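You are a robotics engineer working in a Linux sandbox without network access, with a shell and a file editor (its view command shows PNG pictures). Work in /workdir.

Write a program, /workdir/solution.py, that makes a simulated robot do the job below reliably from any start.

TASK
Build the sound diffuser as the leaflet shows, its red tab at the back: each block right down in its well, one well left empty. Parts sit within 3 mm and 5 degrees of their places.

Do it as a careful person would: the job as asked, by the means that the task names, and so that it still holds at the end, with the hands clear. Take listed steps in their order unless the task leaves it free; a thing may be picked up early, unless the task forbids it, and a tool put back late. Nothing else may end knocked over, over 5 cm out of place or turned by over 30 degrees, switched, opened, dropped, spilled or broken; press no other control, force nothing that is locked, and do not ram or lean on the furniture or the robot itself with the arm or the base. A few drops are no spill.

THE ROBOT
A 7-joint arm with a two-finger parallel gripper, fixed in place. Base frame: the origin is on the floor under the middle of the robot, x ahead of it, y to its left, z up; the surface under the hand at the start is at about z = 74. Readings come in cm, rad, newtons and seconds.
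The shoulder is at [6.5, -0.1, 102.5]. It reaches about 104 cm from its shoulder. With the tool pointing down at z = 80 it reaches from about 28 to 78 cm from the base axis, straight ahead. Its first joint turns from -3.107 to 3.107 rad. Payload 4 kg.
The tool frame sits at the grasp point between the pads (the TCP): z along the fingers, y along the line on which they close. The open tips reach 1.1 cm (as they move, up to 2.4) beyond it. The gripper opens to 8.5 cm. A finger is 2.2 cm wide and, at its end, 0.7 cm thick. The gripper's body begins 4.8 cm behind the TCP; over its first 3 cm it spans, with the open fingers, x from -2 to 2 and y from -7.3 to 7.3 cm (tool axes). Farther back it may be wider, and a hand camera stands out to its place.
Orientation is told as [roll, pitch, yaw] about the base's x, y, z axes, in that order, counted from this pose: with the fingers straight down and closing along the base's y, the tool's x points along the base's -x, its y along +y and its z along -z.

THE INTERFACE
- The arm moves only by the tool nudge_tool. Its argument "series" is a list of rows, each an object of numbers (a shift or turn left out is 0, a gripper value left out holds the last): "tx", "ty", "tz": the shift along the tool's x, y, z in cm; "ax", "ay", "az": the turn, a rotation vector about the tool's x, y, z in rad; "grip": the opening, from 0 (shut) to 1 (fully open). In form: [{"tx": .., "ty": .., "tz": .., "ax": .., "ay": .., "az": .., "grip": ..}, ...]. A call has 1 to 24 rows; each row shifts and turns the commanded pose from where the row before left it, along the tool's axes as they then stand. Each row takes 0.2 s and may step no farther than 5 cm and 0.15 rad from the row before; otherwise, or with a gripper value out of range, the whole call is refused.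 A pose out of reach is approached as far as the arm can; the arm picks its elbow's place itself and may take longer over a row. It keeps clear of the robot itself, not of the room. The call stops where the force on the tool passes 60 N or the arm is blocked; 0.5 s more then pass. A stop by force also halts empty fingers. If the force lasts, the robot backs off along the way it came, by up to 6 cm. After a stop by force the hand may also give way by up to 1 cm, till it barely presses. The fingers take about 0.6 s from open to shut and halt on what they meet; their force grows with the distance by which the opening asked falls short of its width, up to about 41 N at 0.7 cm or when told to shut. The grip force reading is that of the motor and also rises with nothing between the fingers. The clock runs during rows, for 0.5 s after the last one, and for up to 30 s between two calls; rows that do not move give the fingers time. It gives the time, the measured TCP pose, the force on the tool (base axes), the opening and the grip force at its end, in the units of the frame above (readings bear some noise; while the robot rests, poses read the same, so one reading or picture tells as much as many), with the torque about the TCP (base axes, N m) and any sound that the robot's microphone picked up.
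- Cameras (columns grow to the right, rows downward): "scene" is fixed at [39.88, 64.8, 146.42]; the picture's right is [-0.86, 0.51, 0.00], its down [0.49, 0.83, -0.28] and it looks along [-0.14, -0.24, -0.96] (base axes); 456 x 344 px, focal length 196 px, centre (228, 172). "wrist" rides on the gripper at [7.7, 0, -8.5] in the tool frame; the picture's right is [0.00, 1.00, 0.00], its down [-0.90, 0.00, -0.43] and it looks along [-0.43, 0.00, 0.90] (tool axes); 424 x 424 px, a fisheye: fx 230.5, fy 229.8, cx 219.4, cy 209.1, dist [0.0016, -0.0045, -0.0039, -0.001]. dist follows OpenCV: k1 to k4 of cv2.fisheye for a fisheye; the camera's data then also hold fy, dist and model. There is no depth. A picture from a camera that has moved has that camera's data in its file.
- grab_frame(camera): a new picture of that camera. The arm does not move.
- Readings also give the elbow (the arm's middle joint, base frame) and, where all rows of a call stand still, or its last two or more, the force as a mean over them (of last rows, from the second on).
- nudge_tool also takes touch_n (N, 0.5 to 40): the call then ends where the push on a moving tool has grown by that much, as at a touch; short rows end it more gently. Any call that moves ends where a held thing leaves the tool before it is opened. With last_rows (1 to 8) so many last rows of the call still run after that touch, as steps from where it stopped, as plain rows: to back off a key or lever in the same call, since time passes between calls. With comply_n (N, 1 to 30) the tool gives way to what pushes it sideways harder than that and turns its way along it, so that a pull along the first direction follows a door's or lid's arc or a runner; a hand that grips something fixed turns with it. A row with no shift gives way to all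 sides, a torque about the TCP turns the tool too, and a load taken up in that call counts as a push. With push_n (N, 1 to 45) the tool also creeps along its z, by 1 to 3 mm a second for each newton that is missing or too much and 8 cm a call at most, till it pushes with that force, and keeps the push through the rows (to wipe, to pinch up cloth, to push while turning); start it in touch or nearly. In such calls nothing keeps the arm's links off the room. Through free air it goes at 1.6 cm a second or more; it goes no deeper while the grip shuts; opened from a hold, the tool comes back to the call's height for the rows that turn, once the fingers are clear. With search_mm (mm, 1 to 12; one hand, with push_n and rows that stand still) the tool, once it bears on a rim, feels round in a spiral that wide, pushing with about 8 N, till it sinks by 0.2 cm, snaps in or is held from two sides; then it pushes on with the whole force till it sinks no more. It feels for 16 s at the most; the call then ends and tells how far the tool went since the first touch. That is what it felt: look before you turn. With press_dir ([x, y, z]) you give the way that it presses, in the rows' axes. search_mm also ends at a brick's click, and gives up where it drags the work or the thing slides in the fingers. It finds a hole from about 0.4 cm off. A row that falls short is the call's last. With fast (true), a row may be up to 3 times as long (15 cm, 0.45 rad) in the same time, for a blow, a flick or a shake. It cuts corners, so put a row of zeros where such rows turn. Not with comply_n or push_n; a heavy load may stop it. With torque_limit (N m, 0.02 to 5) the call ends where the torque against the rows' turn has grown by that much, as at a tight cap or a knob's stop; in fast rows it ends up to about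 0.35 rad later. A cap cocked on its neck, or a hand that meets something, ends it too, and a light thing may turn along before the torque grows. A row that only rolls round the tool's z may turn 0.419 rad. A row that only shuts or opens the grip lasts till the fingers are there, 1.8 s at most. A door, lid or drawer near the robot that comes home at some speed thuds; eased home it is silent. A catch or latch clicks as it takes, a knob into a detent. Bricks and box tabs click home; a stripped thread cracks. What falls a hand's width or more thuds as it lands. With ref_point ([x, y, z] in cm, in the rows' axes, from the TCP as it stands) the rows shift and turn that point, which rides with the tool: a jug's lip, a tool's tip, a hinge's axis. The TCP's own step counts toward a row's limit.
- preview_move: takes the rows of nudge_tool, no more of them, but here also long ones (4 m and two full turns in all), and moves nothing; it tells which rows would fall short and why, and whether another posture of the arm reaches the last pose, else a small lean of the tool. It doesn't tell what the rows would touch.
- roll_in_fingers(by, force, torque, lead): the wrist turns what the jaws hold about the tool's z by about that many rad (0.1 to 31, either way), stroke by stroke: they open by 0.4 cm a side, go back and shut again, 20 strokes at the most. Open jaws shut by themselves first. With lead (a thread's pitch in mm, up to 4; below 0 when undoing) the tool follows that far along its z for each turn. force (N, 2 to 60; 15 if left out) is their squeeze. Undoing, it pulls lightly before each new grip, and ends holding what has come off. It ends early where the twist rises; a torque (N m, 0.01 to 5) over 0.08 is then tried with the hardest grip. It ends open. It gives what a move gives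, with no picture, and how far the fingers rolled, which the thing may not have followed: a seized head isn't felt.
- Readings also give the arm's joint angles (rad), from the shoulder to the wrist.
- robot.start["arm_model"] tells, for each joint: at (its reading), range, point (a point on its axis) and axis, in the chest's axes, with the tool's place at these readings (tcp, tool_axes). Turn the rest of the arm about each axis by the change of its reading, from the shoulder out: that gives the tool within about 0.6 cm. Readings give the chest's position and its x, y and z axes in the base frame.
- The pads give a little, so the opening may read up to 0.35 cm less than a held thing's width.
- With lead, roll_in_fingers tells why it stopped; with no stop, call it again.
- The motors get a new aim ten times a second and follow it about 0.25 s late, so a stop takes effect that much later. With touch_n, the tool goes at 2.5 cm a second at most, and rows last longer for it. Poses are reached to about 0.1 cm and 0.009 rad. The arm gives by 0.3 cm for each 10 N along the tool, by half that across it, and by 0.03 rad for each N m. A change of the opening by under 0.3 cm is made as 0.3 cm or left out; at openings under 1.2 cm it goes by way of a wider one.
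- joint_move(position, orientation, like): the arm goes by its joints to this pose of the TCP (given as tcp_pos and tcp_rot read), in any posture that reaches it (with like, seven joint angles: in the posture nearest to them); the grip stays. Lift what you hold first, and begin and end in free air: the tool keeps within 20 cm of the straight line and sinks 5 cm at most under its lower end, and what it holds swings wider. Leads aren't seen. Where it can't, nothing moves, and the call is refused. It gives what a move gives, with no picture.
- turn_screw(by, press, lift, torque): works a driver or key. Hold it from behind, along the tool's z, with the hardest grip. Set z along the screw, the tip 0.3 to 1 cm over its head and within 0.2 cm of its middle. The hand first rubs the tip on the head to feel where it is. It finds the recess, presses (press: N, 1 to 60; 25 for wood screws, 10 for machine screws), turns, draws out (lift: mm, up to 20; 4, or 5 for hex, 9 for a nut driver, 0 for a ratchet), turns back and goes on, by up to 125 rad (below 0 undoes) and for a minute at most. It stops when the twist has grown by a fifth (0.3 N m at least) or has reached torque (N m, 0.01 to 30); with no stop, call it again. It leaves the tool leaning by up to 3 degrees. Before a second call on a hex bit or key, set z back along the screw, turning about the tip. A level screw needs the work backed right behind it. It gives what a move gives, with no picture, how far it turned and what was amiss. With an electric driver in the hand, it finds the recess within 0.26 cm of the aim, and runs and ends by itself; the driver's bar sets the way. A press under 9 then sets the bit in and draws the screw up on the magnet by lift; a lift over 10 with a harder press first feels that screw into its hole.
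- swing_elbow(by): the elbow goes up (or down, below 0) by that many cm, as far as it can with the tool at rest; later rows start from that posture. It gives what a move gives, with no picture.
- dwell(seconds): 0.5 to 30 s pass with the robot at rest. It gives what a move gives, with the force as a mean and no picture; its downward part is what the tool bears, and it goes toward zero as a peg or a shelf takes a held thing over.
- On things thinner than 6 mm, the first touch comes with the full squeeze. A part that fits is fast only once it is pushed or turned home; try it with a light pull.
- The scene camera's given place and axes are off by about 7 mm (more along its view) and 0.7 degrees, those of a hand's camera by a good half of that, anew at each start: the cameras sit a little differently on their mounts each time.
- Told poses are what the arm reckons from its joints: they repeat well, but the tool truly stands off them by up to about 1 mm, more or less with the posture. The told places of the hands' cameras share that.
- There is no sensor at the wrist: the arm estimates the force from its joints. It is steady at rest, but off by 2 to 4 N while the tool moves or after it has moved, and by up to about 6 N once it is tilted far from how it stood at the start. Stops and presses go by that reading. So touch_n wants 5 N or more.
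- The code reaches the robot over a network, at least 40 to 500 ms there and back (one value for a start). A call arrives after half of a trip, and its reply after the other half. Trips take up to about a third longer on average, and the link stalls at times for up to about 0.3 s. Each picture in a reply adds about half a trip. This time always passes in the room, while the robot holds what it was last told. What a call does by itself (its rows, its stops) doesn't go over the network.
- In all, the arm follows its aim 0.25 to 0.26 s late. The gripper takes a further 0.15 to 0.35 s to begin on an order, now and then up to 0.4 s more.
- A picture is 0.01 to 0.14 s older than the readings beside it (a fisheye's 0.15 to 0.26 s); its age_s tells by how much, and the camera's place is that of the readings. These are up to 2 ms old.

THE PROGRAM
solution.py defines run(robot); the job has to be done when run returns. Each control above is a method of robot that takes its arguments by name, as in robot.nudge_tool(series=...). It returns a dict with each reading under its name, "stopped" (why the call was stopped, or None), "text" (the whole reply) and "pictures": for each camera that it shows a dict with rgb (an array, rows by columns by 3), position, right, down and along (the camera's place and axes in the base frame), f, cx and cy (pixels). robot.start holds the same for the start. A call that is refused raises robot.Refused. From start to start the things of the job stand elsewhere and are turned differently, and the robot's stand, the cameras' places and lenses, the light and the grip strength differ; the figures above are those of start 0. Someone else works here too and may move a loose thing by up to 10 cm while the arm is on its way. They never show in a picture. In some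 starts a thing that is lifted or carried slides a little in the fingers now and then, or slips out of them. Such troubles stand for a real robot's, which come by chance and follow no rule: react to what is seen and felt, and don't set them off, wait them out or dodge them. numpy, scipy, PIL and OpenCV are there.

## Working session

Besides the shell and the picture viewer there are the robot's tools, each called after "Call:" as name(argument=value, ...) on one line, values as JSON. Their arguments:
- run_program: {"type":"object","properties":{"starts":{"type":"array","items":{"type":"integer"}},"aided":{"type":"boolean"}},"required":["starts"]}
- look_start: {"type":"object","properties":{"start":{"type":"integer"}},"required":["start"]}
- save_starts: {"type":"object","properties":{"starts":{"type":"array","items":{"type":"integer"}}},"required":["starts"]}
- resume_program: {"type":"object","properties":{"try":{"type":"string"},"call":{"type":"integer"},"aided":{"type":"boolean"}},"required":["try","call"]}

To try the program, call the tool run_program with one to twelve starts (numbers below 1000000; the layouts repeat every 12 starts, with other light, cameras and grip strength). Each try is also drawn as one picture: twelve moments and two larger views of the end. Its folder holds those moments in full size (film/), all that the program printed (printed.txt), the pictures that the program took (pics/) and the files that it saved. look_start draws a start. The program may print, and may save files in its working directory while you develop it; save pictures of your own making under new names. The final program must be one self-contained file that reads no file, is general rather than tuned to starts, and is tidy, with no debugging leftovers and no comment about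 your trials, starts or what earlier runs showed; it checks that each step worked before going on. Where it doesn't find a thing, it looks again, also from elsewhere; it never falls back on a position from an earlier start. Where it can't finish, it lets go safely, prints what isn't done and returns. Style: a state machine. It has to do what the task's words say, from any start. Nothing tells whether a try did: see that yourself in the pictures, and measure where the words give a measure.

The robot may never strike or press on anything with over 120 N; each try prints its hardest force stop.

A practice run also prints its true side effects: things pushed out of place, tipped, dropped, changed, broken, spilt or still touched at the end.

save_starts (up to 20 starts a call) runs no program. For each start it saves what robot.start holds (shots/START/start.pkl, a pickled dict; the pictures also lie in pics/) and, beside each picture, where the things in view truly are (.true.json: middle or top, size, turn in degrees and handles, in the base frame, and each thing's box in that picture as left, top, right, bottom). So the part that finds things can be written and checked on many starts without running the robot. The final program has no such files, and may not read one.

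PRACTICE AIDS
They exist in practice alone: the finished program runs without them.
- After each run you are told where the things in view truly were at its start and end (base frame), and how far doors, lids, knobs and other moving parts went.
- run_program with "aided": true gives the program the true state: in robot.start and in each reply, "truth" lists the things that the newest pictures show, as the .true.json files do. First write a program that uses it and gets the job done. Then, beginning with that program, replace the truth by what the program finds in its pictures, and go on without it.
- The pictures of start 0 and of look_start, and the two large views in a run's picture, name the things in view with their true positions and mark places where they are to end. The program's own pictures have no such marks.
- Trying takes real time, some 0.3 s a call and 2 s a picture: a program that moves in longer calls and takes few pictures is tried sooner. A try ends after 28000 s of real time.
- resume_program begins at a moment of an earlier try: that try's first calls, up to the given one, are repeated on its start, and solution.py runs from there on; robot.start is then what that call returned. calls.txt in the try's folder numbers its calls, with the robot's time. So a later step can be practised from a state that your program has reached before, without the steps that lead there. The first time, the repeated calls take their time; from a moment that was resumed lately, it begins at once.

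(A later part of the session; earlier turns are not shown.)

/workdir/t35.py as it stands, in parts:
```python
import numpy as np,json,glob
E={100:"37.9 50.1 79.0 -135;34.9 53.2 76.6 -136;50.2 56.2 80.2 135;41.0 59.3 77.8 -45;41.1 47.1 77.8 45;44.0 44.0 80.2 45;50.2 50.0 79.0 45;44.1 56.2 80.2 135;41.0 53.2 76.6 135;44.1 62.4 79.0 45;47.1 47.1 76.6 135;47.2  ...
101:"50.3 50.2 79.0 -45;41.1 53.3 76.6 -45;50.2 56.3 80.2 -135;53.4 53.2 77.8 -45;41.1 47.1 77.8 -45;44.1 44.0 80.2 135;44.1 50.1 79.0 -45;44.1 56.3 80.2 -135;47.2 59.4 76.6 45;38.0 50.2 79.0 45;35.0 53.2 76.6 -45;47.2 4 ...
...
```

Call:
run_program(starts=[112,113,114,115,116,117,118,119,120,121,122,123], aided=false)

```text
start 112: the program ran to its end; ended at 1148 s after 630 calls; force stops 0; side effects: none; picture: runs/022_start112/film.png
truly, at the start (base frame, cm): diffuser block middle [47.7, 37.6, 78.1], turned 97.0 degrees; diffuser block middle [33.8, 41.4, 75.7], turned -78.0 degrees; diffuser block middle [63.7, 54.0, 79.3], turned 111.0 degrees; diffuser block middle [38.1, 33.7, 76.9], turned -74.0 degrees; diffuser block middle [25.9, 45.4, 76.9], turned 23.0 degrees; diffuser block middle [53.9, 41.9, 79.3], turned 83.0 degrees; diffuser block middle [52.2, 32.1, 78.1], turned -45.0 degrees; diffuser block middle [36.8, 72.7, 79.3], turned 167.0 degrees; diffuser block middle [30.5, 32.5, 75.7], turned 140.0 degrees; diffuser block middle [33.2, 61.0, 78.1], turned 97.0 degrees; diffuser block middle [22.0, 39.2, 75.7], turned 12.0 degrees; diffuser block middle [18.0, 49.0, 75.7], turned -160.0 degrees; diffuser block middle [24.2, 56.9, 78.1], turned 107.0 degrees; diffuser block middle [41.4, 27.7, 76.9], turned -156.0 degrees; diffuser block middle [29.0, 67.9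, 79.3], turned -58.0 degrees; blown valve middle [16.5, 61.7, 79.4], turned -45.0 degrees
truly, at the end (base frame, cm): diffuser block middle [37.9, 50.2, 79.0], turned -135.0 degrees; diffuser block middle [34.9, 53.3, 76.6], turned -135.0 degrees; diffuser block middle [44.0, 44.1, 80.2], turned 135.0 degrees; diffuser block middle [41.0, 59.4, 77.8], turned 45.0 degrees; diffuser block middle [40.9, 47.2, 77.8], turned -45.0 degrees; diffuser block middle [44.1, 56.3, 80.2], turned 45.0 degrees; diffuser block middle [50.1, 50.2, 79.0], turned 45.0 degrees; diffuser block middle [50.1, 56.3, 80.2], turned 136.0 degrees; diffuser block middle [41.0, 53.3, 76.6], turned 134.0 degrees; diffuser block middle [44.1, 62.5, 79.0], turned 45.0 degrees; diffuser block middle [47.1, 59.4, 76.6], turned -45.0 degrees; diffuser block middle [47.0, 47.2, 76.6], turned -45.0 degrees; diffuser block middle [44.0, 50.2, 79.0], turned 45.0 degrees; diffuser block middle [53.2, 53.3, 77.8], turned 135.0 degrees; diffuser block middle [37.9, 56.4, 80.2], turned -45.0 degrees; pencil microphone middle [52.5, 20.7, 76.2], turned 45.0 degrees
truly, parts that move: case lid turns from 0 (shut) to 105 (open) degrees: 105 at the start, 105 to 105 on the way, 105 at the end
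Lost hold of a block (brown); looking for it.

start 113: the program ran to its end; ended at 660 s after 363 calls; force stops 0; side effects: none; picture: runs/022_start113/film.png
truly, at the start (base frame, cm): diffuser block middle [51.4, 36.4, 78.1], turned -49.0 degrees; diffuser block middle [31.8, 46.0, 75.7], turned -54.0 degrees; diffuser block middle [61.7, 47.9, 79.3], turned -174.0 degrees; diffuser block middle [39.3, 38.2, 76.9], turned 56.0 degrees; diffuser block middle [27.1, 41.7, 76.9], turned -35.0 degrees; diffuser block middle [57.8, 42.4, 79.3], turned 131.0 degrees; diffuser block middle [45.5, 33.2, 78.1], turned -57.0 degrees; diffuser block middle [36.0, 77.3, 79.3], turned -100.0 degrees; diffuser block middle [32.3, 33.1, 75.7], turned -30.0 degrees; diffuser block middle [28.5, 57.1, 78.1], turned -22.0 degrees; diffuser block middle [16.8, 46.9, 75.7], turned -116.0 degrees; diffuser block middle [13.5, 53.6, 75.7], turned 170.0 degrees; diffuser block middle [26.5, 67.9, 78.1], turned -76.0 degrees; diffuser block middle [37.8, 26.4, 76.9], turned 161.0 degrees; diffuser block middle [35.2, 68.3, 79.3], turned -31.0 degrees; blown valve middle [16.5, 61.7, 79.4], turned -45.0 degrees
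truly, at the end (base frame, cm): diffuser block middle [50.2, 50.0, 79.0], turned -45.0 degrees; diffuser block middle [41.0, 53.2, 76.6], turned -45.0 degrees; diffuser block middle [50.2, 56.2, 80.2], turned -135.0 degrees; diffuser block middle [53.3, 53.2, 77.8], turned -45.0 degrees; diffuser block middle [41.0, 47.0, 77.8], turned -45.0 degrees; diffuser block middle [44.1, 43.9, 80.2], turned 135.0 degrees; diffuser block middle [44.1, 50.0, 79.0], turned -45.0 degrees; diffuser block middle [44.0, 56.2, 80.2], turned -135.0 degrees; diffuser block middle [47.2, 59.3, 76.6], turned 45.0 degrees; diffuser block middle [38.0, 50.1, 79.0], turned 45.0 degrees; diffuser block middle [35.0, 53.2, 76.6], turned -45.0 degrees; diffuser block middle [47.1, 47.0, 76.6], turned 135.0 degrees; diffuser block middle [44.1, 62.4, 79.0], turned -45.0 degrees; diffuser block middle [41.0, 59.3, 77.8], turned 135.0 degrees; diffuser block middle [37.9, 56.2, 80.2], turned -45.0 degrees; thumb nut middle [17.8, 75.0, 92.2], turned -45.0 degrees

start 114: the program ran to its end; ended at 732 s after 395 calls; force stops 0; side effects: none; picture: runs/022_start114/film.png
truly, at the start (base frame, cm): diffuser block middle [53.0, 36.1, 78.1], turned -36.0 degrees; diffuser block middle [33.5, 42.6, 75.7], turned -151.0 degrees; diffuser block middle [61.3, 41.3, 79.3], turned 109.0 degrees; diffuser block middle [42.1, 36.5, 76.9], turned -37.0 degrees; diffuser block middle [27.9, 47.5, 76.9], turned -11.0 degrees; diffuser block middle [53.7, 45.1, 79.3], turned -39.0 degrees; diffuser block middle [47.2, 31.8, 78.1], turned -12.0 degrees; diffuser block middle [32.8, 77.2, 79.3], turned -41.0 degrees; diffuser block middle [28.9, 37.4, 75.7], turned -105.0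 degrees; diffuser block middle [26.6, 64.0, 78.1], turned -49.0 degrees; diffuser block middle [21.3, 42.6, 75.7], turned -13.0 degrees; diffuser block middle [9.4, 55.5, 75.7], turned 80.0 degrees; diffuser block middle [23.5, 54.3, 78.1], turned -67.0 degrees; diffuser block middle [37.3, 32.5, 76.9], turned -31.0 degrees; diffuser block middle [39.4, 69.3, 79.3], turned -155.0 degrees; pencil microphone middle [52.5, 20.7, 76.2], turned 45.0 degrees
truly, at the end (base frame, cm): diffuser block middle [44.0, 50.1, 79.0], turned -45.0 degrees; diffuser block middle [41.0, 53.2, 76.6], turned 135.0 degrees; diffuser block middle [44.0, 56.3, 80.2], turned 135.0 degrees; diffuser block middle [53.2, 53.2, 77.8], turned 45.0 degrees; diffuser block middle [40.9, 47.1, 77.8], turned -44.0 degrees; diffuser block middle [44.0, 44.0, 80.2], turned 45.0 degrees; diffuser block middle [50.2, 50.1, 79.0], turned 46.0 degrees; diffuser block middle [50.1, 56.3, 80.2], turned -45.0 degrees; diffuser block middle [47.1, 47.1, 76.6], turned 45.0 degrees; diffuser block middle [44.0, 62.4, 79.0], turned -45.0 degrees; diffuser block middle [34.8, 53.2, 76.6], turned -45.0 degrees; diffuser block middle [47.1, 59.3, 76.6], turned 45.0 degrees; diffuser block middle [37.9, 50.1, 79.0], turned -45.0 degrees; diffuser block middle [40.9, 59.3, 77.8], turned -45.0 degrees; diffuser block middle [37.8, 56.2, 80.2], turned -135.0 degrees; pencil microphone middle [52.5, 20.7, 76.2], turned 45.0 degrees

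start 115: the program ran to its end; ended at 647 s after 361 calls; force stops 0; side effects: none; picture: runs/022_start115/film.png
truly, at the start (base frame, cm): diffuser block middle [42.2, 39.1, 78.1], turned 19.0 degrees; diffuser block middle [25.9, 45.9, 75.7], turned -44.0 degrees; diffuser block middle [58.0, 48.2, 79.3], turned -75.0 degrees; diffuser block middle [30.6, 41.2, 76.9], turned -20.0 degrees; diffuser block middle [17.7, 47.3, 76.9], turned -44.0 degrees; diffuser block middle [50.6, 40.7, 79.3], turned -48.0 degrees; diffuser block middle [37.0, 31.7, 78.1], turned -46.0 degrees; diffuser block middle [29.7, 76.6, 79.3], turned -48.0 degrees; diffuser block middle [23.3, 33.1, 75.7], turned 33.0 degrees; diffuser block middle [21.7, 64.6, 78.1], turned -39.0 degrees; diffuser block middle [17.9, 36.4, 75.7], turned 155.0 degrees; diffuser block middle [7.1, 48.2, 75.7], turned -44.0 degrees; diffuser block middle [19.0, 59.1, 78.1], turned -50.0 degrees; diffuser block middle [32.3, 24.0, 76.9], turned -57.0 degrees; diffuser block middle [19.6, 71.4, 79.3], turned 38.0 degrees; blown valve middle [9.4, 61.7, 79.4], turned -45.0 degrees
truly, at the end (base frame, cm): diffuser block middle [36.9, 50.2, 79.0], turned 45.0 degrees; diffuser block middle [39.9, 59.4, 76.6], turned -135.0 degrees; diffuser block middle [43.0, 56.3, 80.2], turned -45.0 degrees; diffuser block middle [33.8, 47.1, 77.8], turned -45.0 degrees; diffuser block middle [33.8, 59.4, 77.8], turned -45.0 degrees; diffuser block middle [37.0, 44.1, 80.2], turned -45.0 degrees; diffuser block middle [43.0, 50.1, 79.0], turned -44.0 degrees; diffuser block middle [36.9, 56.4, 80.2], turned -45.0 degrees; diffuser block middle [40.0, 47.1, 76.6], turned -45.0 degrees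; diffuser block middle [30.8, 50.1, 79.0], turned -45.0 degrees; diffuser block middle [33.8, 53.3, 76.6], turned 135.0 degrees; diffuser block middle [27.7, 53.2, 76.6], turned -45.0 degrees; diffuser block middle [36.9, 62.5, 79.0], turned -45.0 degrees; diffuser block middle [46.1, 53.2, 77.8], turned -45.0 degrees; diffuser block middle [30.8, 56.2, 80.2], turned -45.0 degrees; pencil microphone middle [45.5, 20.7, 76.2], turned 45.0 degrees

start 116: the program ran to its end; ended at 692 s after 395 calls; force stops 0; side effects: none; picture: runs/022_start116/film.png
truly, at the start (base frame, cm): diffuser block middle [51.1, 34.9, 78.1], turned 146.0 degrees; diffuser block middle [27.1, 36.2, 75.7], turned 22.0 degrees; diffuser block middle [56.4, 45.9, 79.3], turned -44.0 degrees; diffuser block middle [35.0, 33.2, 76.9], turned -170.0 degrees; diffuser block middle [24.2, 46.8, 76.9], turned -18.0 degrees; diffuser block middle [58.0, 37.6, 79.3], turned 104.0 degrees; diffuser block middle [43.4, 29.4, 78.1], turned 7.0 degrees; diffuser block middle [29.7, 68.2, 79.3], turned 86.0 degrees; diffuser block middle [31.5, 26.4, 75.7], turned -58.0 degrees; diffuser block middle [24.3, 63.8, 78.1], turned 57.0 degrees; diffuser block middle [19.5, 39.0, 75.7], turned -90.0 degrees; diffuser block middle [16.0, 49.0, 75.7], turned 95.0 degrees; diffuser block middle [26.1, 56.7, 78.1], turned -45.0 degrees; diffuser block middle [39.1, 21.7, 76.9], turned -128.0 degrees; diffuser block middle [31.3, 60.3, 79.3], turned 146.0 degrees; pencil microphone middle [49.0, 17.2, 76.2], turned 45.0 degrees
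truly, at the end (base frame, cm): diffuser block middle [46.5, 46.7, 79.0], turned 134.0 degrees; diffuser block middle [31.3, 49.7, 76.6], turned 45.0 degrees; diffuser block middle [46.5, 52.8, 80.2], turned -46.0 degrees; diffuser block middle [37.4, 43.7, 77.8], turned -135.0 degrees; diffuser block middle [37.4, 55.9, 77.8], turned 44.0 degrees; diffuser block middle [40.5, 40.5, 80.2], turned 45.0 degrees; diffuser block middle [40.4, 46.7, 79.0], turned 45.0 degrees; diffuser block middle [40.5, 52.8, 80.2], turned 45.0 degrees; diffuser block middle [43.5, 43.6, 76.6], turned -45.0 degrees; diffuser block middle [34.4, 46.6, 79.0], turned 135.0 degrees; diffuser block middle [37.4, 49.8, 76.6], turned -135.0 degrees; diffuser block middle [43.5, 55.9, 76.6], turned 45.0 degrees; diffuser block middle [40.4, 58.9, 79.0], turned -45.0 degrees; diffuser block middle [49.6, 49.8, 77.8], turned -45.0 degrees; diffuser block middle [34.3, 52.9, 80.2], turned 135.0 degrees; pencil microphone middle [49.0, 17.2, 76.2], turned 45.0 degrees

start 117: the program ran to its end; ended at 708 s after 366 calls; force stops 0; side effects: none; picture: runs/022_start117/film.png
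truly, at the start (base frame, cm): diffuser block middle [48.4, 38.7, 78.1], turned 49.0 degrees; diffuser block middle [28.2, 48.0, 75.7], turned -44.0 degrees; diffuser block middle [56.0, 53.1, 79.3], turned -49.0 degrees; diffuser block middle [34.8, 41.9, 76.9], turned -37.0 degrees; diffuser block middle [25.3, 53.4, 76.9], turned -25.0 degrees; diffuser block middle [58.0, 46.3, 79.3], turned -103.0 degrees; diffuser block middle [40.5, 34.3, 78.1], turned 82.0 degrees; diffuser block middle [34.2, 79.5, 79.3], turned -110.0 degrees; diffuser block middle [26.4, 39.0, 75.7], turned -77.0 degrees; diffuser block middle [24.7, 62.5, 78.1], turned -46.0 degrees; diffuser block middle [22.1, 43.6, 75.7], turned -42.0 degrees; diffuser block middle [14.6, 53.7, 75.7], turned -25.0 degrees; diffuser block middle [20.5, 69.9, 78.1], turned -29.0 degrees; diffuser block middle [35.8, 27.2, 76.9], turned -48.0 degrees; diffuser block middle [29.2, 67.5, 79.3], turned 45.0 degrees; pencil microphone middle [45.5, 20.7, 76.2], turned -135.0 degrees
truly, at the end (base frame, cm): diffuser block middle [40.5, 53.6, 79.0], turned 45.0 degrees; diffuser block middle [37.5, 56.7, 76.6], turned -135.0 degrees; diffuser block middle [46.7, 59.8, 80.2], turned -46.0 degrees; diffuser block middle [37.4, 62.8, 77.8], turned -135.0 degrees; diffuser block middle [37.4, 50.5, 77.8], turned -45.0 degrees; diffuser block middle [40.5, 47.5, 80.2], turned -135.0 degrees; diffuser block middle [34.4, 53.6, 79.0], turned 135.0 degrees; diffuser block middle [40.5, 59.8, 80.2], turned -136.0 degrees; diffuser block middle [43.6, 62.8, 76.6], turned -45.0 degrees; diffuser block middle [46.6, 53.6, 79.0], turned -45.0 degrees; diffuser block middle [43.5, 50.6, 76.6], turned -135.0 degrees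; diffuser block middle [31.3, 56.7, 76.6], turned -45.0 degrees; diffuser block middle [40.6, 65.9, 79.0], turned -45.0 degrees; diffuser block middle [49.7, 56.6, 77.8], turned -45.0 degrees; diffuser block middle [34.4, 59.7, 80.2], turned 45.0 degrees; pencil microphone middle [49.0, 24.2, 76.2], turned 45.0 degrees

start 118: the program ran to its end; ended at 759 s after 399 calls; force stops 0; side effects: none; picture: runs/022_start118/film.png
truly, at the start (base frame, cm): diffuser block middle [32.8, 35.7, 78.1], turned 19.0 degrees; diffuser block middle [24.9, 36.6, 75.7], turned -143.0 degrees; diffuser block middle [48.3, 51.5, 79.3], turned 91.0 degrees; diffuser block middle [20.7, 44.0, 76.9], turned -44.0 degrees; diffuser block middle [14.1, 48.5, 76.9], turned 155.0 degrees; diffuser block middle [41.5, 38.0, 79.3], turned 141.0 degrees; diffuser block middle [36.6, 29.8, 78.1], turned 158.0 degrees; diffuser block middle [22.1, 72.0, 79.3], turned -62.0 degrees; diffuser block middle [14.7, 38.3, 75.7], turned -32.0 degrees; diffuser block middle [10.4, 65.2, 78.1], turned -131.0 degrees; diffuser block middle [9.4, 44.4, 75.7], turned -46.0 degrees; diffuser block middle [-5.0, 55.1, 75.7], turned -110.0 degrees; diffuser block middle [10.2, 55.6, 78.1], turned -30.0 degrees; diffuser block middle [27.4, 29.8, 76.9], turned -156.0 degrees; diffuser block middle [20.9, 62.8, 79.3], turned 33.0 degrees; pencil microphone middle [38.4, 20.7, 76.2], turned 45.0 degrees
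truly, at the end (base frame, cm): diffuser block middle [30.0, 50.1, 79.0], turned 44.0 degrees; diffuser block middle [33.0, 47.0, 76.6], turned 135.0 degrees; diffuser block middle [36.0, 56.3, 80.2], turned 45.0 degrees; diffuser block middle [39.1, 53.2, 77.8], turned -45.0 degrees; diffuser block middle [26.9, 47.0, 77.8], turned 45.0 degrees; diffuser block middle [29.9, 43.9, 80.2], turned 135.0 degrees; diffuser block middle [36.1, 50.0, 79.0], turned -135.0 degrees; diffuser block middle [29.9, 56.3, 80.2], turned -135.0 degrees; diffuser block middle [20.8, 53.2, 76.6], turned -45.0 degrees; diffuser block middle [29.9, 62.3, 79.0], turned -135.0 degrees; diffuser block middle [26.9, 53.2, 76.6], turned -46.0 degrees; diffuser block middle [33.0, 59.2, 76.6], turned 135.0 degrees; diffuser block middle [23.9, 50.1, 79.0], turned 45.0 degrees; diffuser block middle [27.0, 59.3, 77.8], turned -45.0 degrees; diffuser block middle [23.8, 56.2, 80.2], turned -45.0 degrees; pencil microphone middle [38.4, 20.7, 76.2], turned 45.0 degrees

start 119: the program ran to its end; ended at 934 s after 454 calls; force stops 0; side effects: none; picture: runs/022_start119/film.png
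truly, at the start (base frame, cm): diffuser block middle [61.6, 37.2, 78.1], turned 73.0 degrees; diffuser block middle [43.8, 38.4, 75.7], turned -58.0 degrees; diffuser block middle [70.8, 38.5, 79.3], turned 18.0 degrees; diffuser block middle [50.7, 34.8, 76.9], turned -26.0 degrees; diffuser block middle [34.7, 43.6, 76.9], turned 174.0 degrees; diffuser block middle [66.0, 31.0, 79.3], turned -155.0 degrees; diffuser block middle [58.3, 29.2, 78.1], turned -103.0 degrees; diffuser block middle [51.1, 67.6, 79.3], turned -137.0 degrees; diffuser block middle [43.4, 27.1, 75.7], turned -41.0 degrees; diffuser block middle [36.2, 61.3, 78.1], turned -50.0 degrees; diffuser block middle [29.3, 38.9, 75.7], turned -156.0 degrees; diffuser block middle [24.7, 47.5, 75.7], turned 62.0 degrees; diffuser block middle [31.8, 50.6, 78.1], turned -63.0 degrees; diffuser block middle [51.9, 21.9, 76.9], turned -108.0 degrees; diffuser block middle [43.9, 64.0, 79.3], turned -37.0 degrees; blown valve middle [27.1, 58.2, 79.4], turned -45.0 degrees
truly, at the end (base frame, cm): diffuser block middle [54.6, 58.9, 79.0], turned 135.0 degrees; diffuser block middle [57.7, 55.8, 76.6], turned -136.0 degrees; diffuser block middle [60.8, 52.7, 80.2], turned 45.0 degrees; diffuser block middle [63.8, 49.7, 77.8], turned -44.0 degrees; diffuser block middle [51.6, 43.5, 77.8], turned 135.0 degrees; diffuser block middle [54.6, 40.5, 80.2], turned -135.0 degrees; diffuser block middle [60.8, 46.6, 79.0], turned -45.0 degrees; diffuser block middle [54.6, 52.8, 80.2], turned -135.0 degrees; diffuser block middle [51.6, 49.7, 76.6], turned -45.0 degrees; diffuser block middle [48.5, 46.7, 79.0], turned -135.0 degrees; diffuser block middle [45.5, 49.7, 76.6], turned -135.0 degrees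; diffuser block middle [57.7, 43.5, 76.6], turned -45.0 degrees; diffuser block middle [54.6, 46.6, 79.0], turned -135.0 degrees; diffuser block middle [51.6, 55.9, 77.8], turned -45.0 degrees; diffuser block middle [48.4, 52.8, 80.2], turned -45.0 degrees; thumb nut middle [28.4, 71.4, 92.2], turned -45.0 degrees
Setting a block aside (teal), to take it afresh.

start 120: the program ran to its end; ended at 733 s after 393 calls; force stops 0; side effects: none; picture: runs/022_start120/film.png
truly, at the start (base frame, cm): diffuser block middle [56.0, 27.8, 78.1], turned -98.0 degrees; diffuser block middle [35.7, 39.8, 75.7], turned 133.0 degrees; diffuser block middle [68.0, 41.7, 79.3], turned 153.0 degrees; diffuser block middle [43.2, 31.7, 76.9], turned -138.0 degrees; diffuser block middle [30.3, 49.2, 76.9], turned -41.0 degrees; diffuser block middle [55.1, 38.9, 79.3], turned 15.0 degrees; diffuser block middle [47.9, 28.6, 78.1], turned -41.0 degrees; diffuser block middle [44.6, 68.1, 79.3], turned -41.0 degrees; diffuser block middle [34.9, 30.9, 75.7], turned -52.0 degrees; diffuser block middle [34.6, 56.8, 78.1], turned 25.0 degrees; diffuser block middle [29.2, 36.8, 75.7], turned -56.0 degrees; diffuser block middle [21.6, 46.4, 75.7], turned 64.0 degrees; diffuser block middle [28.3, 63.0, 78.1], turned 149.0 degrees; diffuser block middle [42.7, 23.2, 76.9], turned 119.0 degrees; diffuser block middle [36.6, 64.6, 79.3], turned 62.0 degrees; pencil microphone middle [52.5, 13.7, 76.2], turned -135.0 degrees
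truly, at the end (base frame, cm): diffuser block middle [47.5, 46.5, 79.0], turned -45.0 degrees; diffuser block middle [44.5, 49.7, 76.6], turned 135.0 degrees; diffuser block middle [53.7, 52.7, 80.2], turned 135.0 degrees; diffuser block middle [56.8, 49.6, 77.8], turned -45.0 degrees; diffuser block middle [44.5, 43.5, 77.8], turned -45.0 degrees; diffuser block middle [47.6, 40.5, 80.2], turned -45.0 degrees; diffuser block middle [41.5, 46.6, 79.0], turned 45.0 degrees; diffuser block middle [47.6, 52.7, 80.2], turned -45.0 degrees; diffuser block middle [50.6, 43.5, 76.6], turned -135.0 degrees; diffuser block middle [47.5, 58.8, 79.0], turned -45.0 degrees; diffuser block middle [50.6, 55.8, 76.6], turned -45.0 degrees; diffuser block middle [38.4, 49.6, 76.6], turned 45.0 degrees; diffuser block middle [53.7, 46.6, 79.0], turned 135.0 degrees; diffuser block middle [44.5, 55.8, 77.8], turned 135.0 degrees; diffuser block middle [41.4, 52.7, 80.2], turned 45.0 degrees; thumb nut middle [21.4, 71.4, 92.2], turned -45.0 degrees

start 121: the program ran to its end; ended at 950 s after 520 calls; force stops 0; side effects: none; picture: runs/022_start121/film.png
truly, at the start (base frame, cm): diffuser block middle [48.2, 29.5, 78.1], turned -148.0 degrees; diffuser block middle [23.9, 27.9, 75.7], turned -43.0 degrees; diffuser block middle [56.4, 38.8, 79.3], turned -81.0 degrees; diffuser block middle [33.7, 30.6, 76.9], turned 95.0 degrees; diffuser block middle [23.4, 37.2, 76.9], turned -49.0 degrees; diffuser block middle [51.9, 23.5, 79.3], turned 40.0 degrees; diffuser block middle [40.0, 24.0, 78.1], turned -116.0 degrees; diffuser block middle [33.0, 54.5, 79.3], turned 126.0 degrees; diffuser block middle [29.6, 23.0, 75.7], turned 30.0 degrees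; diffuser block middle [23.5, 51.0, 78.1], turned 20.0 degrees; diffuser block middle [16.1, 33.0, 75.7], turned 32.0 degrees; diffuser block middle [6.7, 60.5, 75.7], turned 39.0 degrees; diffuser block middle [16.2, 42.6, 78.1], turned -59.0 degrees; diffuser block middle [33.5, 14.8, 76.9], turned -46.0 degrees; diffuser block middle [23.7, 61.8, 79.3], turned -169.0 degrees; thumb nut middle [14.3, 64.3, 92.2], turned -45.0 degrees
truly, at the end (base frame, cm): diffuser block middle [46.6, 39.4, 79.0], turned 135.0 degrees; diffuser block middle [37.4, 42.6, 76.6], turned -45.0 degrees; diffuser block middle [40.5, 45.6, 80.2], turned -45.0 degrees; diffuser block middle [49.7, 42.5, 77.8], turned -45.0 degrees; diffuser block middle [37.4, 36.4, 77.8], turned -135.0 degrees; diffuser block middle [40.5, 33.3, 80.2], turned 45.0 degrees; diffuser block middle [40.5, 39.4, 79.0], turned -135.0 degrees; diffuser block middle [34.5, 45.6, 80.2], turned 45.0 degrees; diffuser block middle [43.6, 36.4, 76.6], turned -45.0 degrees; diffuser block middle [40.6, 51.8, 79.0], turned 45.0 degrees; diffuser block middle [31.3, 42.6, 76.6], turned 44.0 degrees; diffuser block middle [43.6, 48.7, 76.6], turned 45.0 degrees; diffuser block middle [34.3, 39.5, 79.0], turned -45.0 degrees; diffuser block middle [37.6, 48.7, 77.8], turned 135.0 degrees; diffuser block middle [46.7, 45.6, 80.2], turned 135.0 degrees; thumb nut middle [14.3, 64.3, 92.2], turned -45.0 degrees
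Setting a block aside (orange), to take it afresh.
Setting a block aside (orange), to take it afresh.
Setting a block aside (orange), to take it afresh.
Lost hold of a block (orange); looking for it.
Lost hold of a block (orange); looking for it.
Setting a block aside (brown), to take it afresh.

start 122: the program ran to its end; ended at 723 s after 393 calls; force stops 0; side effects: none; picture: runs/022_start122/film.png
truly, at the start (base frame, cm): diffuser block middle [44.5, 27.4, 78.1], turned -3.0 degrees; diffuser block middle [28.3, 33.6, 75.7], turned -37.0 degrees; diffuser block middle [59.5, 34.2, 79.3], turned 45.0 degrees; diffuser block middle [33.6, 27.4, 76.9], turned -40.0 degrees; diffuser block middle [24.3, 38.9, 76.9], turned -62.0 degrees; diffuser block middle [48.6, 32.7, 79.3], turned 142.0 degrees; diffuser block middle [51.9, 25.2, 78.1], turned 67.0 degrees; diffuser block middle [34.5, 59.0, 79.3], turned 128.0 degrees; diffuser block middle [30.1, 22.1, 75.7], turned -35.0 degrees; diffuser block middle [24.0, 53.2, 78.1], turned -28.0 degrees; diffuser block middle [20.0, 34.3, 75.7], turned 42.0 degrees; diffuser block middle [10.2, 41.7, 75.7], turned -62.0 degrees; diffuser block middle [17.4, 43.8, 78.1], turned -67.0 degrees; diffuser block middle [39.4, 22.3, 76.9], turned -145.0 degrees; diffuser block middle [29.8, 63.6, 79.3], turned -107.0 degrees; thumb nut middle [14.3, 64.3, 92.2], turned -45.0 degrees
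truly, at the end (base frame, cm): diffuser block middle [46.7, 39.4, 79.0], turned -45.0 degrees; diffuser block middle [43.6, 48.6, 76.6], turned -135.0 degrees; diffuser block middle [46.6, 45.6, 80.2], turned 135.0 degrees; diffuser block middle [37.5, 36.4, 77.8], turned 45.0 degrees; diffuser block middle [37.4, 48.6, 77.8], turned -135.0 degrees; diffuser block middle [40.6, 33.4, 80.2], turned -136.0 degrees; diffuser block middle [34.5, 39.5, 79.0], turned -135.0 degrees; diffuser block middle [34.4, 45.6, 80.2], turned 45.0 degrees; diffuser block middle [37.5, 42.5, 76.6], turned -45.0 degrees; diffuser block middle [40.6, 51.8, 79.0], turned -45.0 degrees; diffuser block middle [31.4, 42.5, 76.6], turned 45.0 degrees; diffuser block middle [43.6, 36.4, 76.6], turned -136.0 degrees; diffuser block middle [40.5, 39.4, 79.0], turned -135.0 degrees; diffuser block middle [49.8, 42.5, 77.8], turned -135.0 degrees; diffuser block middle [40.5, 45.6, 80.2], turned -135.0 degrees; thumb nut middle [14.3, 64.3, 92.2], turned -45.0 degrees

start 123: the program ran to its end; ended at 1152 s after 619 calls; force stops 0; side effects: none; picture: runs/022_start123/film.png
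truly, at the start (base frame, cm): diffuser block middle [57.6, 34.4, 78.1], turned -40.0 degrees; diffuser block middle [31.0, 38.1, 75.7], turned -42.0 degrees; diffuser block middle [65.5, 31.8, 79.3], turned -3.0 degrees; diffuser block middle [43.1, 27.8, 76.9], turned -49.0 degrees; diffuser block middle [31.4, 25.1, 76.9], turned -2.0 degrees; diffuser block middle [63.4, 39.8, 79.3], turned -138.0 degrees; diffuser block middle [53.2, 25.0, 78.1], turned 6.0 degrees; diffuser block middle [45.3, 65.4, 79.3], turned -38.0 degrees; diffuser block middle [35.7, 32.4, 75.7], turned -30.0 degrees; diffuser block middle [32.9, 51.7, 78.1], turned -133.0 degrees; diffuser block middle [24.7, 36.4, 75.7], turned 129.0 degrees; diffuser block middle [12.6, 45.1, 75.7], turned 131.0 degrees; diffuser block middle [27.0, 46.2, 78.1], turned 117.0 degrees; diffuser block middle [43.5, 18.5, 76.9], turned 110.0 degrees; diffuser block middle [30.5, 58.4, 79.3], turned 175.0 degrees; pencil microphone middle [56.1, 10.1, 76.2], turned 45.0 degrees
truly, at the end (base frame, cm): diffuser block middle [53.7, 39.5, 79.0], turned -45.0 degrees; diffuser block middle [44.5, 42.6, 76.6], turned -136.0 degrees; diffuser block middle [47.6, 33.4, 80.2], turned -45.0 degrees; diffuser block middle [44.5, 36.4, 77.8], turned -45.0 degrees; diffuser block middle [44.5, 48.7, 77.8], turned -45.0 degrees; diffuser block middle [53.7, 45.6, 80.2], turned -135.0 degrees; diffuser block middle [41.5, 39.5, 79.0], turned 135.0 degrees; diffuser block middle [47.5, 45.7, 80.2], turned -45.0 degrees; diffuser block middle [50.6, 36.5, 76.6], turned -135.0 degrees; diffuser block middle [47.5, 51.8, 79.0], turned 135.0 degrees; diffuser block middle [38.4, 42.6, 76.6], turned 135.0 degrees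; diffuser block middle [50.5, 48.7, 76.6], turned 135.0 degrees; diffuser block middle [47.5, 39.6, 79.0], turned 135.0 degrees; diffuser block middle [56.7, 42.7, 77.8], turned 45.0 degrees; diffuser block middle [41.5, 45.6, 80.2], turned 135.0 degrees; thumb nut middle [21.4, 64.3, 92.2], turned -45.0 degrees
Lost hold of a block (teal); looking for it.
Setting a block aside (teal), to take it afresh.
Setting a block aside (teal), to take it afresh.
Lost hold of a block (teal); looking for it.
Setting a block aside (brown), to take it afresh.
Lost hold of a block (brown); looking for it.
```

```bash
cd /workdir
python3 - <<'E'
s=open('t35.py').read(); tail=s[s.index('PAT='):]
E={112:"37.9 50.2 79.0 -135;34.9 53.3 76.6 -135;44.0 44.1 80.2 135;41.0 59.4 77.8 45;40.9 47.2 77.8 -45;44.1 56.3 80.2 45;50.1 50.2 79.0 45;50.1 56.3 80.2 136;41.0 53.3 76.6 134;44.1 62.5 79.0 45;47.1 59.4 76.6 -45;47.0 47.2 76.6 -45;44.0 50.2 79.0 45;53.2 53.3 77.8 135;37.9 56.4 80.2 -45",
113:"50.2 50.0 79.0 -45;41.0 53.2 76.6 -45;50.2 56.2 80.2 -135;53.3 53.2 77.8 -45;41.0 47.0 77.8 -45;44.1 43.9 80.2 135;44.1 50.0 79.0 -45;44.0 56.2 80.2 -135;47.2 59.3 76.6 45;38.0 50.1 79.0 45;35.0 53.2 76.6 -45;47.1 47.0 76.6 135;44.1 62.4 79.0 -45;41.0 59.3 77.8 135;37.9 56.2 80.2 -45",
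114:"44.0 50.1 79.0 -45;41.0 53.2 76.6 135;44.0 56.3 80.2 135;53.2 53.2 77.8 45;40.9 47.1 77.8 -44;44.0 44.0 80.2 45;50.2 50.1 79.0 46;50.1 56.3 80.2 -45;47.1 47.1 76.6 45;44.0 62.4 79.0 -45;34.8 53.2 76.6 -45;47.1 59.3 76.6 45;37.9 50.1 79.0 -45;40.9 59.3 77.8 -45;37.8 56.2 80.2 -135",
115:"36.9 50.2 79.0 45;39.9 59.4 76.6 -135;43.0 56.3 80.2 -45;33.8 47.1 77.8 -45;33.8 59.4 77.8 -45;37.0 44.1 80.2 -45;43.0 50.1 79.0 -44;36.9 56.4 80.2 -45;40.0 47.1 76.6 -45;30.8 50.1 79.0 -45;33.8 53.3 76.6 135;27.7 53.2 76.6 -45;36.9 62.5 79.0 -45;46.1 53.2 77.8 -45;30.8 56.2 80.2 -45",
116:"46.5 46.7 79.0 134;31.3 49.7 76.6 45;46.5 52.8 80.2 -46;37.4 43.7 77.8 -135;37.4 55.9 77.8 44;40.5 40.5 80.2 45;40.4 46.7 79.0 45;40.5 52.8 80.2 45;43.5 43.6 76.6 -45;34.4 46.6 79.0 135;37.4 49.8 76.6 -135;43.5 55.9 76.6 45;40.4 58.9 79.0 -45;49.6 49.8 77.8 -45;34.3 52.9 80.2 135",
117:"40.5 53.6 79.0 45;37.5 56.7 76.6 -135;46.7 59.8 80.2 -46;37.4 62.8 77.8 -135;37.4 50.5 77.8 -45;40.5 47.5 80.2 -135;34.4 53.6 79.0 135;40.5 59.8 80.2 -136;43.6 62.8 76.6 -45;46.6 53.6 79.0 -45;43.5 50.6 76.6 -135;31.3 56.7 76.6 -45;40.6 65.9 79.0 -45;49.7 56.6 77.8 -45;34.4 59.7 80.2 45",
118:"30.0 50.1 79.0 44;33.0 47.0 76.6 135;36.0 56.3 80.2 45;39.1 53.2 77.8 -45;26.9 47.0 77.8 45;29.9 43.9 80.2 135;36.1 50.0 79.0 -135;29.9 56.3 80.2 -135;20.8 53.2 76.6 -45;29.9 62.3 79.0 -135;26.9 53.2 76.6 -46;33.0 59.2 76.6 135;23.9 50.1 79.0 45;27.0 59.3 77.8 -45;23.8 56.2 80.2 -45",
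119:"54.6 58.9 79.0 135;57.7 55.8 76.6 -136;60.8 52.7 80.2 45;63.8 49.7 77.8 -44;51.6 43.5 77.8 135;54.6 40.5 80.2 -135;60.8 46.6 79.0 -45;54.6 52.8 80.2 -135;51.6 49.7 76.6 -45;48.5 46.7 79.0 -135;45.5 49.7 76.6 -135;57.7 43.5 76.6 -45;54.6 46.6 79.0 -135;51.6 55.9 77.8 -45;48.4 52.8 80.2 -45",
120:"47.5 46.5 79.0 -45;44.5 49.7 76.6 135;53.7 52.7 80.2 135;56.8 49.6 77.8 -45;44.5 43.5 77.8 -45;47.6 40.5 80.2 -45;41.5 46.6 79.0 45;47.6 52.7 80.2 -45;50.6 43.5 76.6 -135;47.5 58.8 79.0 -45;50.6 55.8 76.6 -45;38.4 49.6 76.6 45;53.7 46.6 79.0 135;44.5 55.8 77.8 135;41.4 52.7 80.2 45",
121:"46.6 39.4 79.0 135;37.4 42.6 76.6 -45;40.5 45.6 80.2 -45;49.7 42.5 77.8 -45;37.4 36.4 77.8 -135;40.5 33.3 80.2 45;40.5 39.4 79.0 -135;34.5 45.6 80.2 45;43.6 36.4 76.6 -45;40.6 51.8 79.0 45;31.3 42.6 76.6 44;43.6 48.7 76.6 45;34.3 39.5 79.0 -45;37.6 48.7 77.8 135;46.7 45.6 80.2 135",
122:"46.7 39.4 79.0 -45;43.6 48.6 76.6 -135;46.6 45.6 80.2 135;37.5 36.4 77.8 45;37.4 48.6 77.8 -135;40.6 33.4 80.2 -136;34.5 39.5 79.0 -135;34.4 45.6 80.2 45;37.5 42.5 76.6 -45;40.6 51.8 79.0 -45;31.4 42.5 76.6 45;43.6 36.4 76.6 -136;40.5 39.4 79.0 -135;49.8 42.5 77.8 -135;40.5 45.6 80.2 -135",
123:"53.7 39.5 79.0 -45;44.5 42.6 76.6 -136;47.6 33.4 80.2 -45;44.5 36.4 77.8 -45;44.5 48.7 77.8 -45;53.7 45.6 80.2 -135;41.5 39.5 79.0 135;47.5 45.7 80.2 -45;50.6 36.5 76.6 -135;47.5 51.8 79.0 135;38.4 42.6 76.6 135;50.5 48.7 76.6 135;47.5 39.6 79.0 135;56.7 42.7 77.8 45;41.5 45.6 80.2 135"}
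open('t37.py','w').write('import numpy as np,json,glob\nE='+repr(E)+'\n'+tail)
E
python3 t37.py; cmp solution.py runs/022_start123/solution.py && echo same
python3 - <<'E'
import re,glob
from PIL import Image,ImageDraw
out=[]
for s in range(112,124):
    L=[l.split() for l in open(f'runs/022_start{s}/calls.txt')]
    seq=''.join({'grab_frame':'g','nudge_tool':'n','preview_move':'p','swing_elbow':'s','joint_move':'j'}[l[3]] for l in L)
    gs=[i for i,c in enumerate(seq) if c=='g']; pics=sorted(glob.glob(f'runs/022_start{s}/pics/*_wrist.png'))[1:]
    S=list(re.finditer(r's((?:n{1,2}g){10,})',seq))
    print(s,[(L[m.start()][1],m[1].count('g')) for m in S[1:-1]],'joint moves',seq.count('j'))
    if s in(112,119,121,123):
        for m in S[1:-1]:
            k=[i for i,g in enumerate(gs) if g>m.start()][2]
            im=Image.open(pics[k]).convert('RGB').crop((42,40,382,320)).resize((400,330),Image.LANCZOS); ImageDraw.Draw(im).text((4,4),f'{s} t={L[m.start()][1]}',fill=(255,255,0)); out.append(im)
o=Image.new('RGB',(400*4,330*((len(out)+3)//4))); [o.paste(i,(400*(k%4),330*(k//4))) for k,i in enumerate(out)]; o.save('v/events4.png')
E
```

```text
112 fitted 15 /15  worst offset 0.12 cm  worst turn 1.0
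113 fitted 15 /15  worst offset 0.15 cm  worst turn 0.0
114 fitted 15 /15  worst offset 0.09 cm  worst turn 1.0
115 fitted 15 /15  worst offset 0.17 cm  worst turn 1.0
116 fitted 15 /15  worst offset 0.14 cm  worst turn 1.0
117 fitted 15 /15  worst offset 0.10 cm  worst turn 1.0
118 fitted 15 /15  worst offset 0.16 cm  worst turn 1.0
119 fitted 15 /15  worst offset 0.12 cm  worst turn 1.0
120 fitted 15 /15  worst offset 0.13 cm  worst turn 0.0
121 fitted 15 /15  worst offset 0.17 cm  worst turn 1.0
122 true frame 15 /15  worst offset 0.22 cm  worst turn 1.0
123 fitted 15 /15  worst offset 0.12 cm  worst turn 1.0
same
112 [('246.1', 15), ('603.6', 15), ('895.6', 15)] joint moves 0
113 [] joint moves 0
114 [('101.1', 10)] joint moves 0
115 [] joint moves 0
116 [('198.6', 10)] joint moves 0
117 [] joint moves 0
118 [('259.8', 10)] joint moves 0
119 [('114.0', 10), ('613.4', 10)] joint moves 0
120 [('135.2', 10)] joint moves 0
121 [('372.9', 10), ('468.9', 10), ('774.5', 10)] joint moves 0
122 [('136.2', 10)] joint moves 0
123 [('383.3', 15), ('581.3', 10), ('665.5', 10), ('711.8', 10), ('878.4', 10), ('1056.1', 10)] joint moves 0
```

View /workdir/v/events4.png

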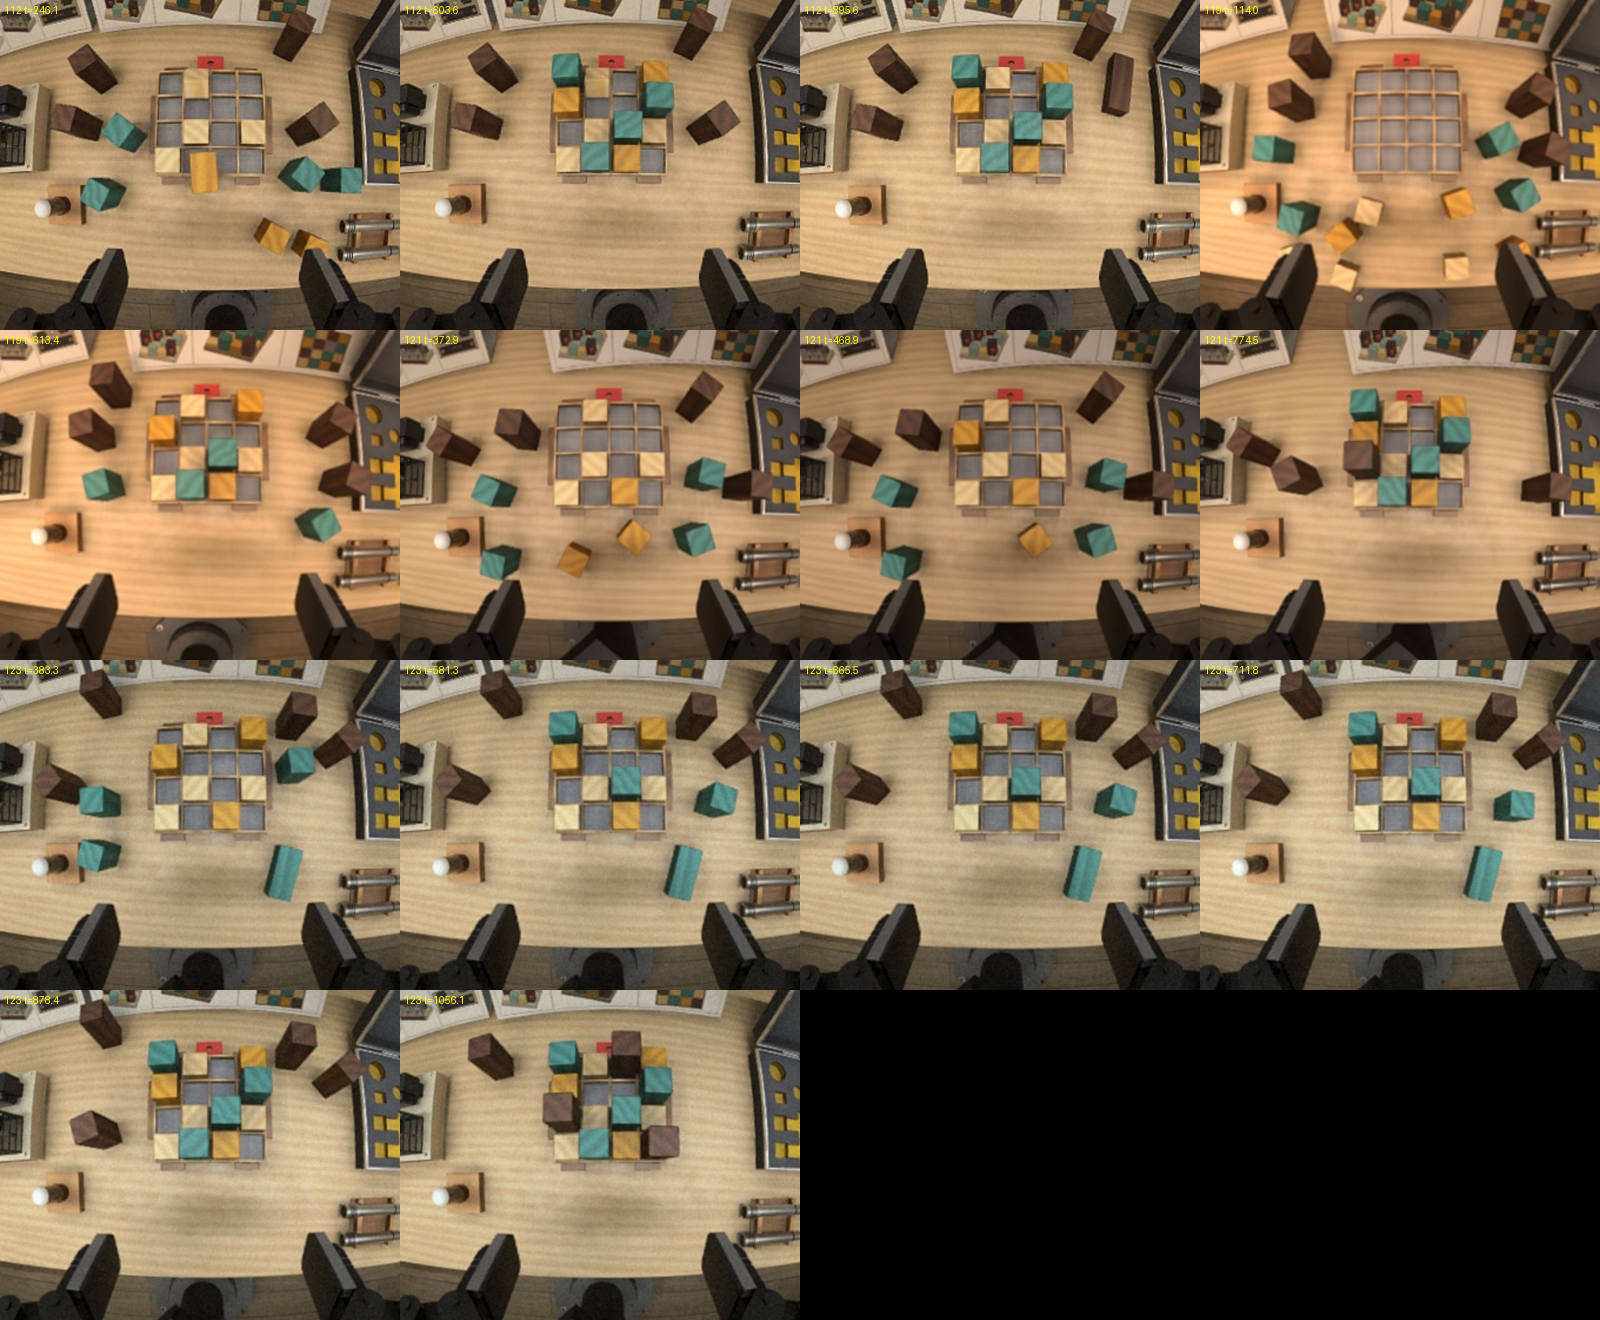

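```bash
cd /workdir; python3 - <<'E'
import glob
from PIL import Image,ImageDraw
out=[]
for s,T in ((112,246),(112,603)):
    L=[l.split() for l in open(f'runs/022_start{s}/calls.txt')]
    gs=[float(l[1]) for l in L if l[3]=='grab_frame']; pics=sorted(glob.glob(f'runs/022_start{s}/pics/*_wrist.png'))[1:]
    K=[k for k,t in enumerate(gs) if t<T][-5:]
    print(s,' '.join(f"{l[1]}{l[3][0]}" for l in L if T-40<float(l[1])<T))
    for k in K:
        im=Image.open(pics[k]).convert('RGB').crop((52,40,372,360)).resize((360,360),Image.LANCZOS); ImageDraw.Draw(im).text((4,4),f'{s} t={gs[k]}',fill=(255,255,0)); out.append(im)
o=Image.new('RGB',(360*5,720)); [o.paste(i,(360*(k%5),360*(k//5))) for k,i in enumerate(out)]; o.save('v/events5.png')
E
```

```text
112 208.1n 208.2g 212.1n 214.9n 216.9n 217.0g 222.3n 222.4g 223.6n 228.8n 230.2n 232.0n 235.4n 235.5g 236.4s 236.8p 238.4n 241.2n 241.3g 243.7n 245.2n
112 564.2n 565.8n 565.8g 569.4n 569.5g 570.7n 575.0n 575.0g 576.3n 579.9n 584.6n 586.6n 588.4n 591.7n 591.7g 592.6s 593.1p 594.7n 597.7n 597.8g 600.2n 602.0n
```

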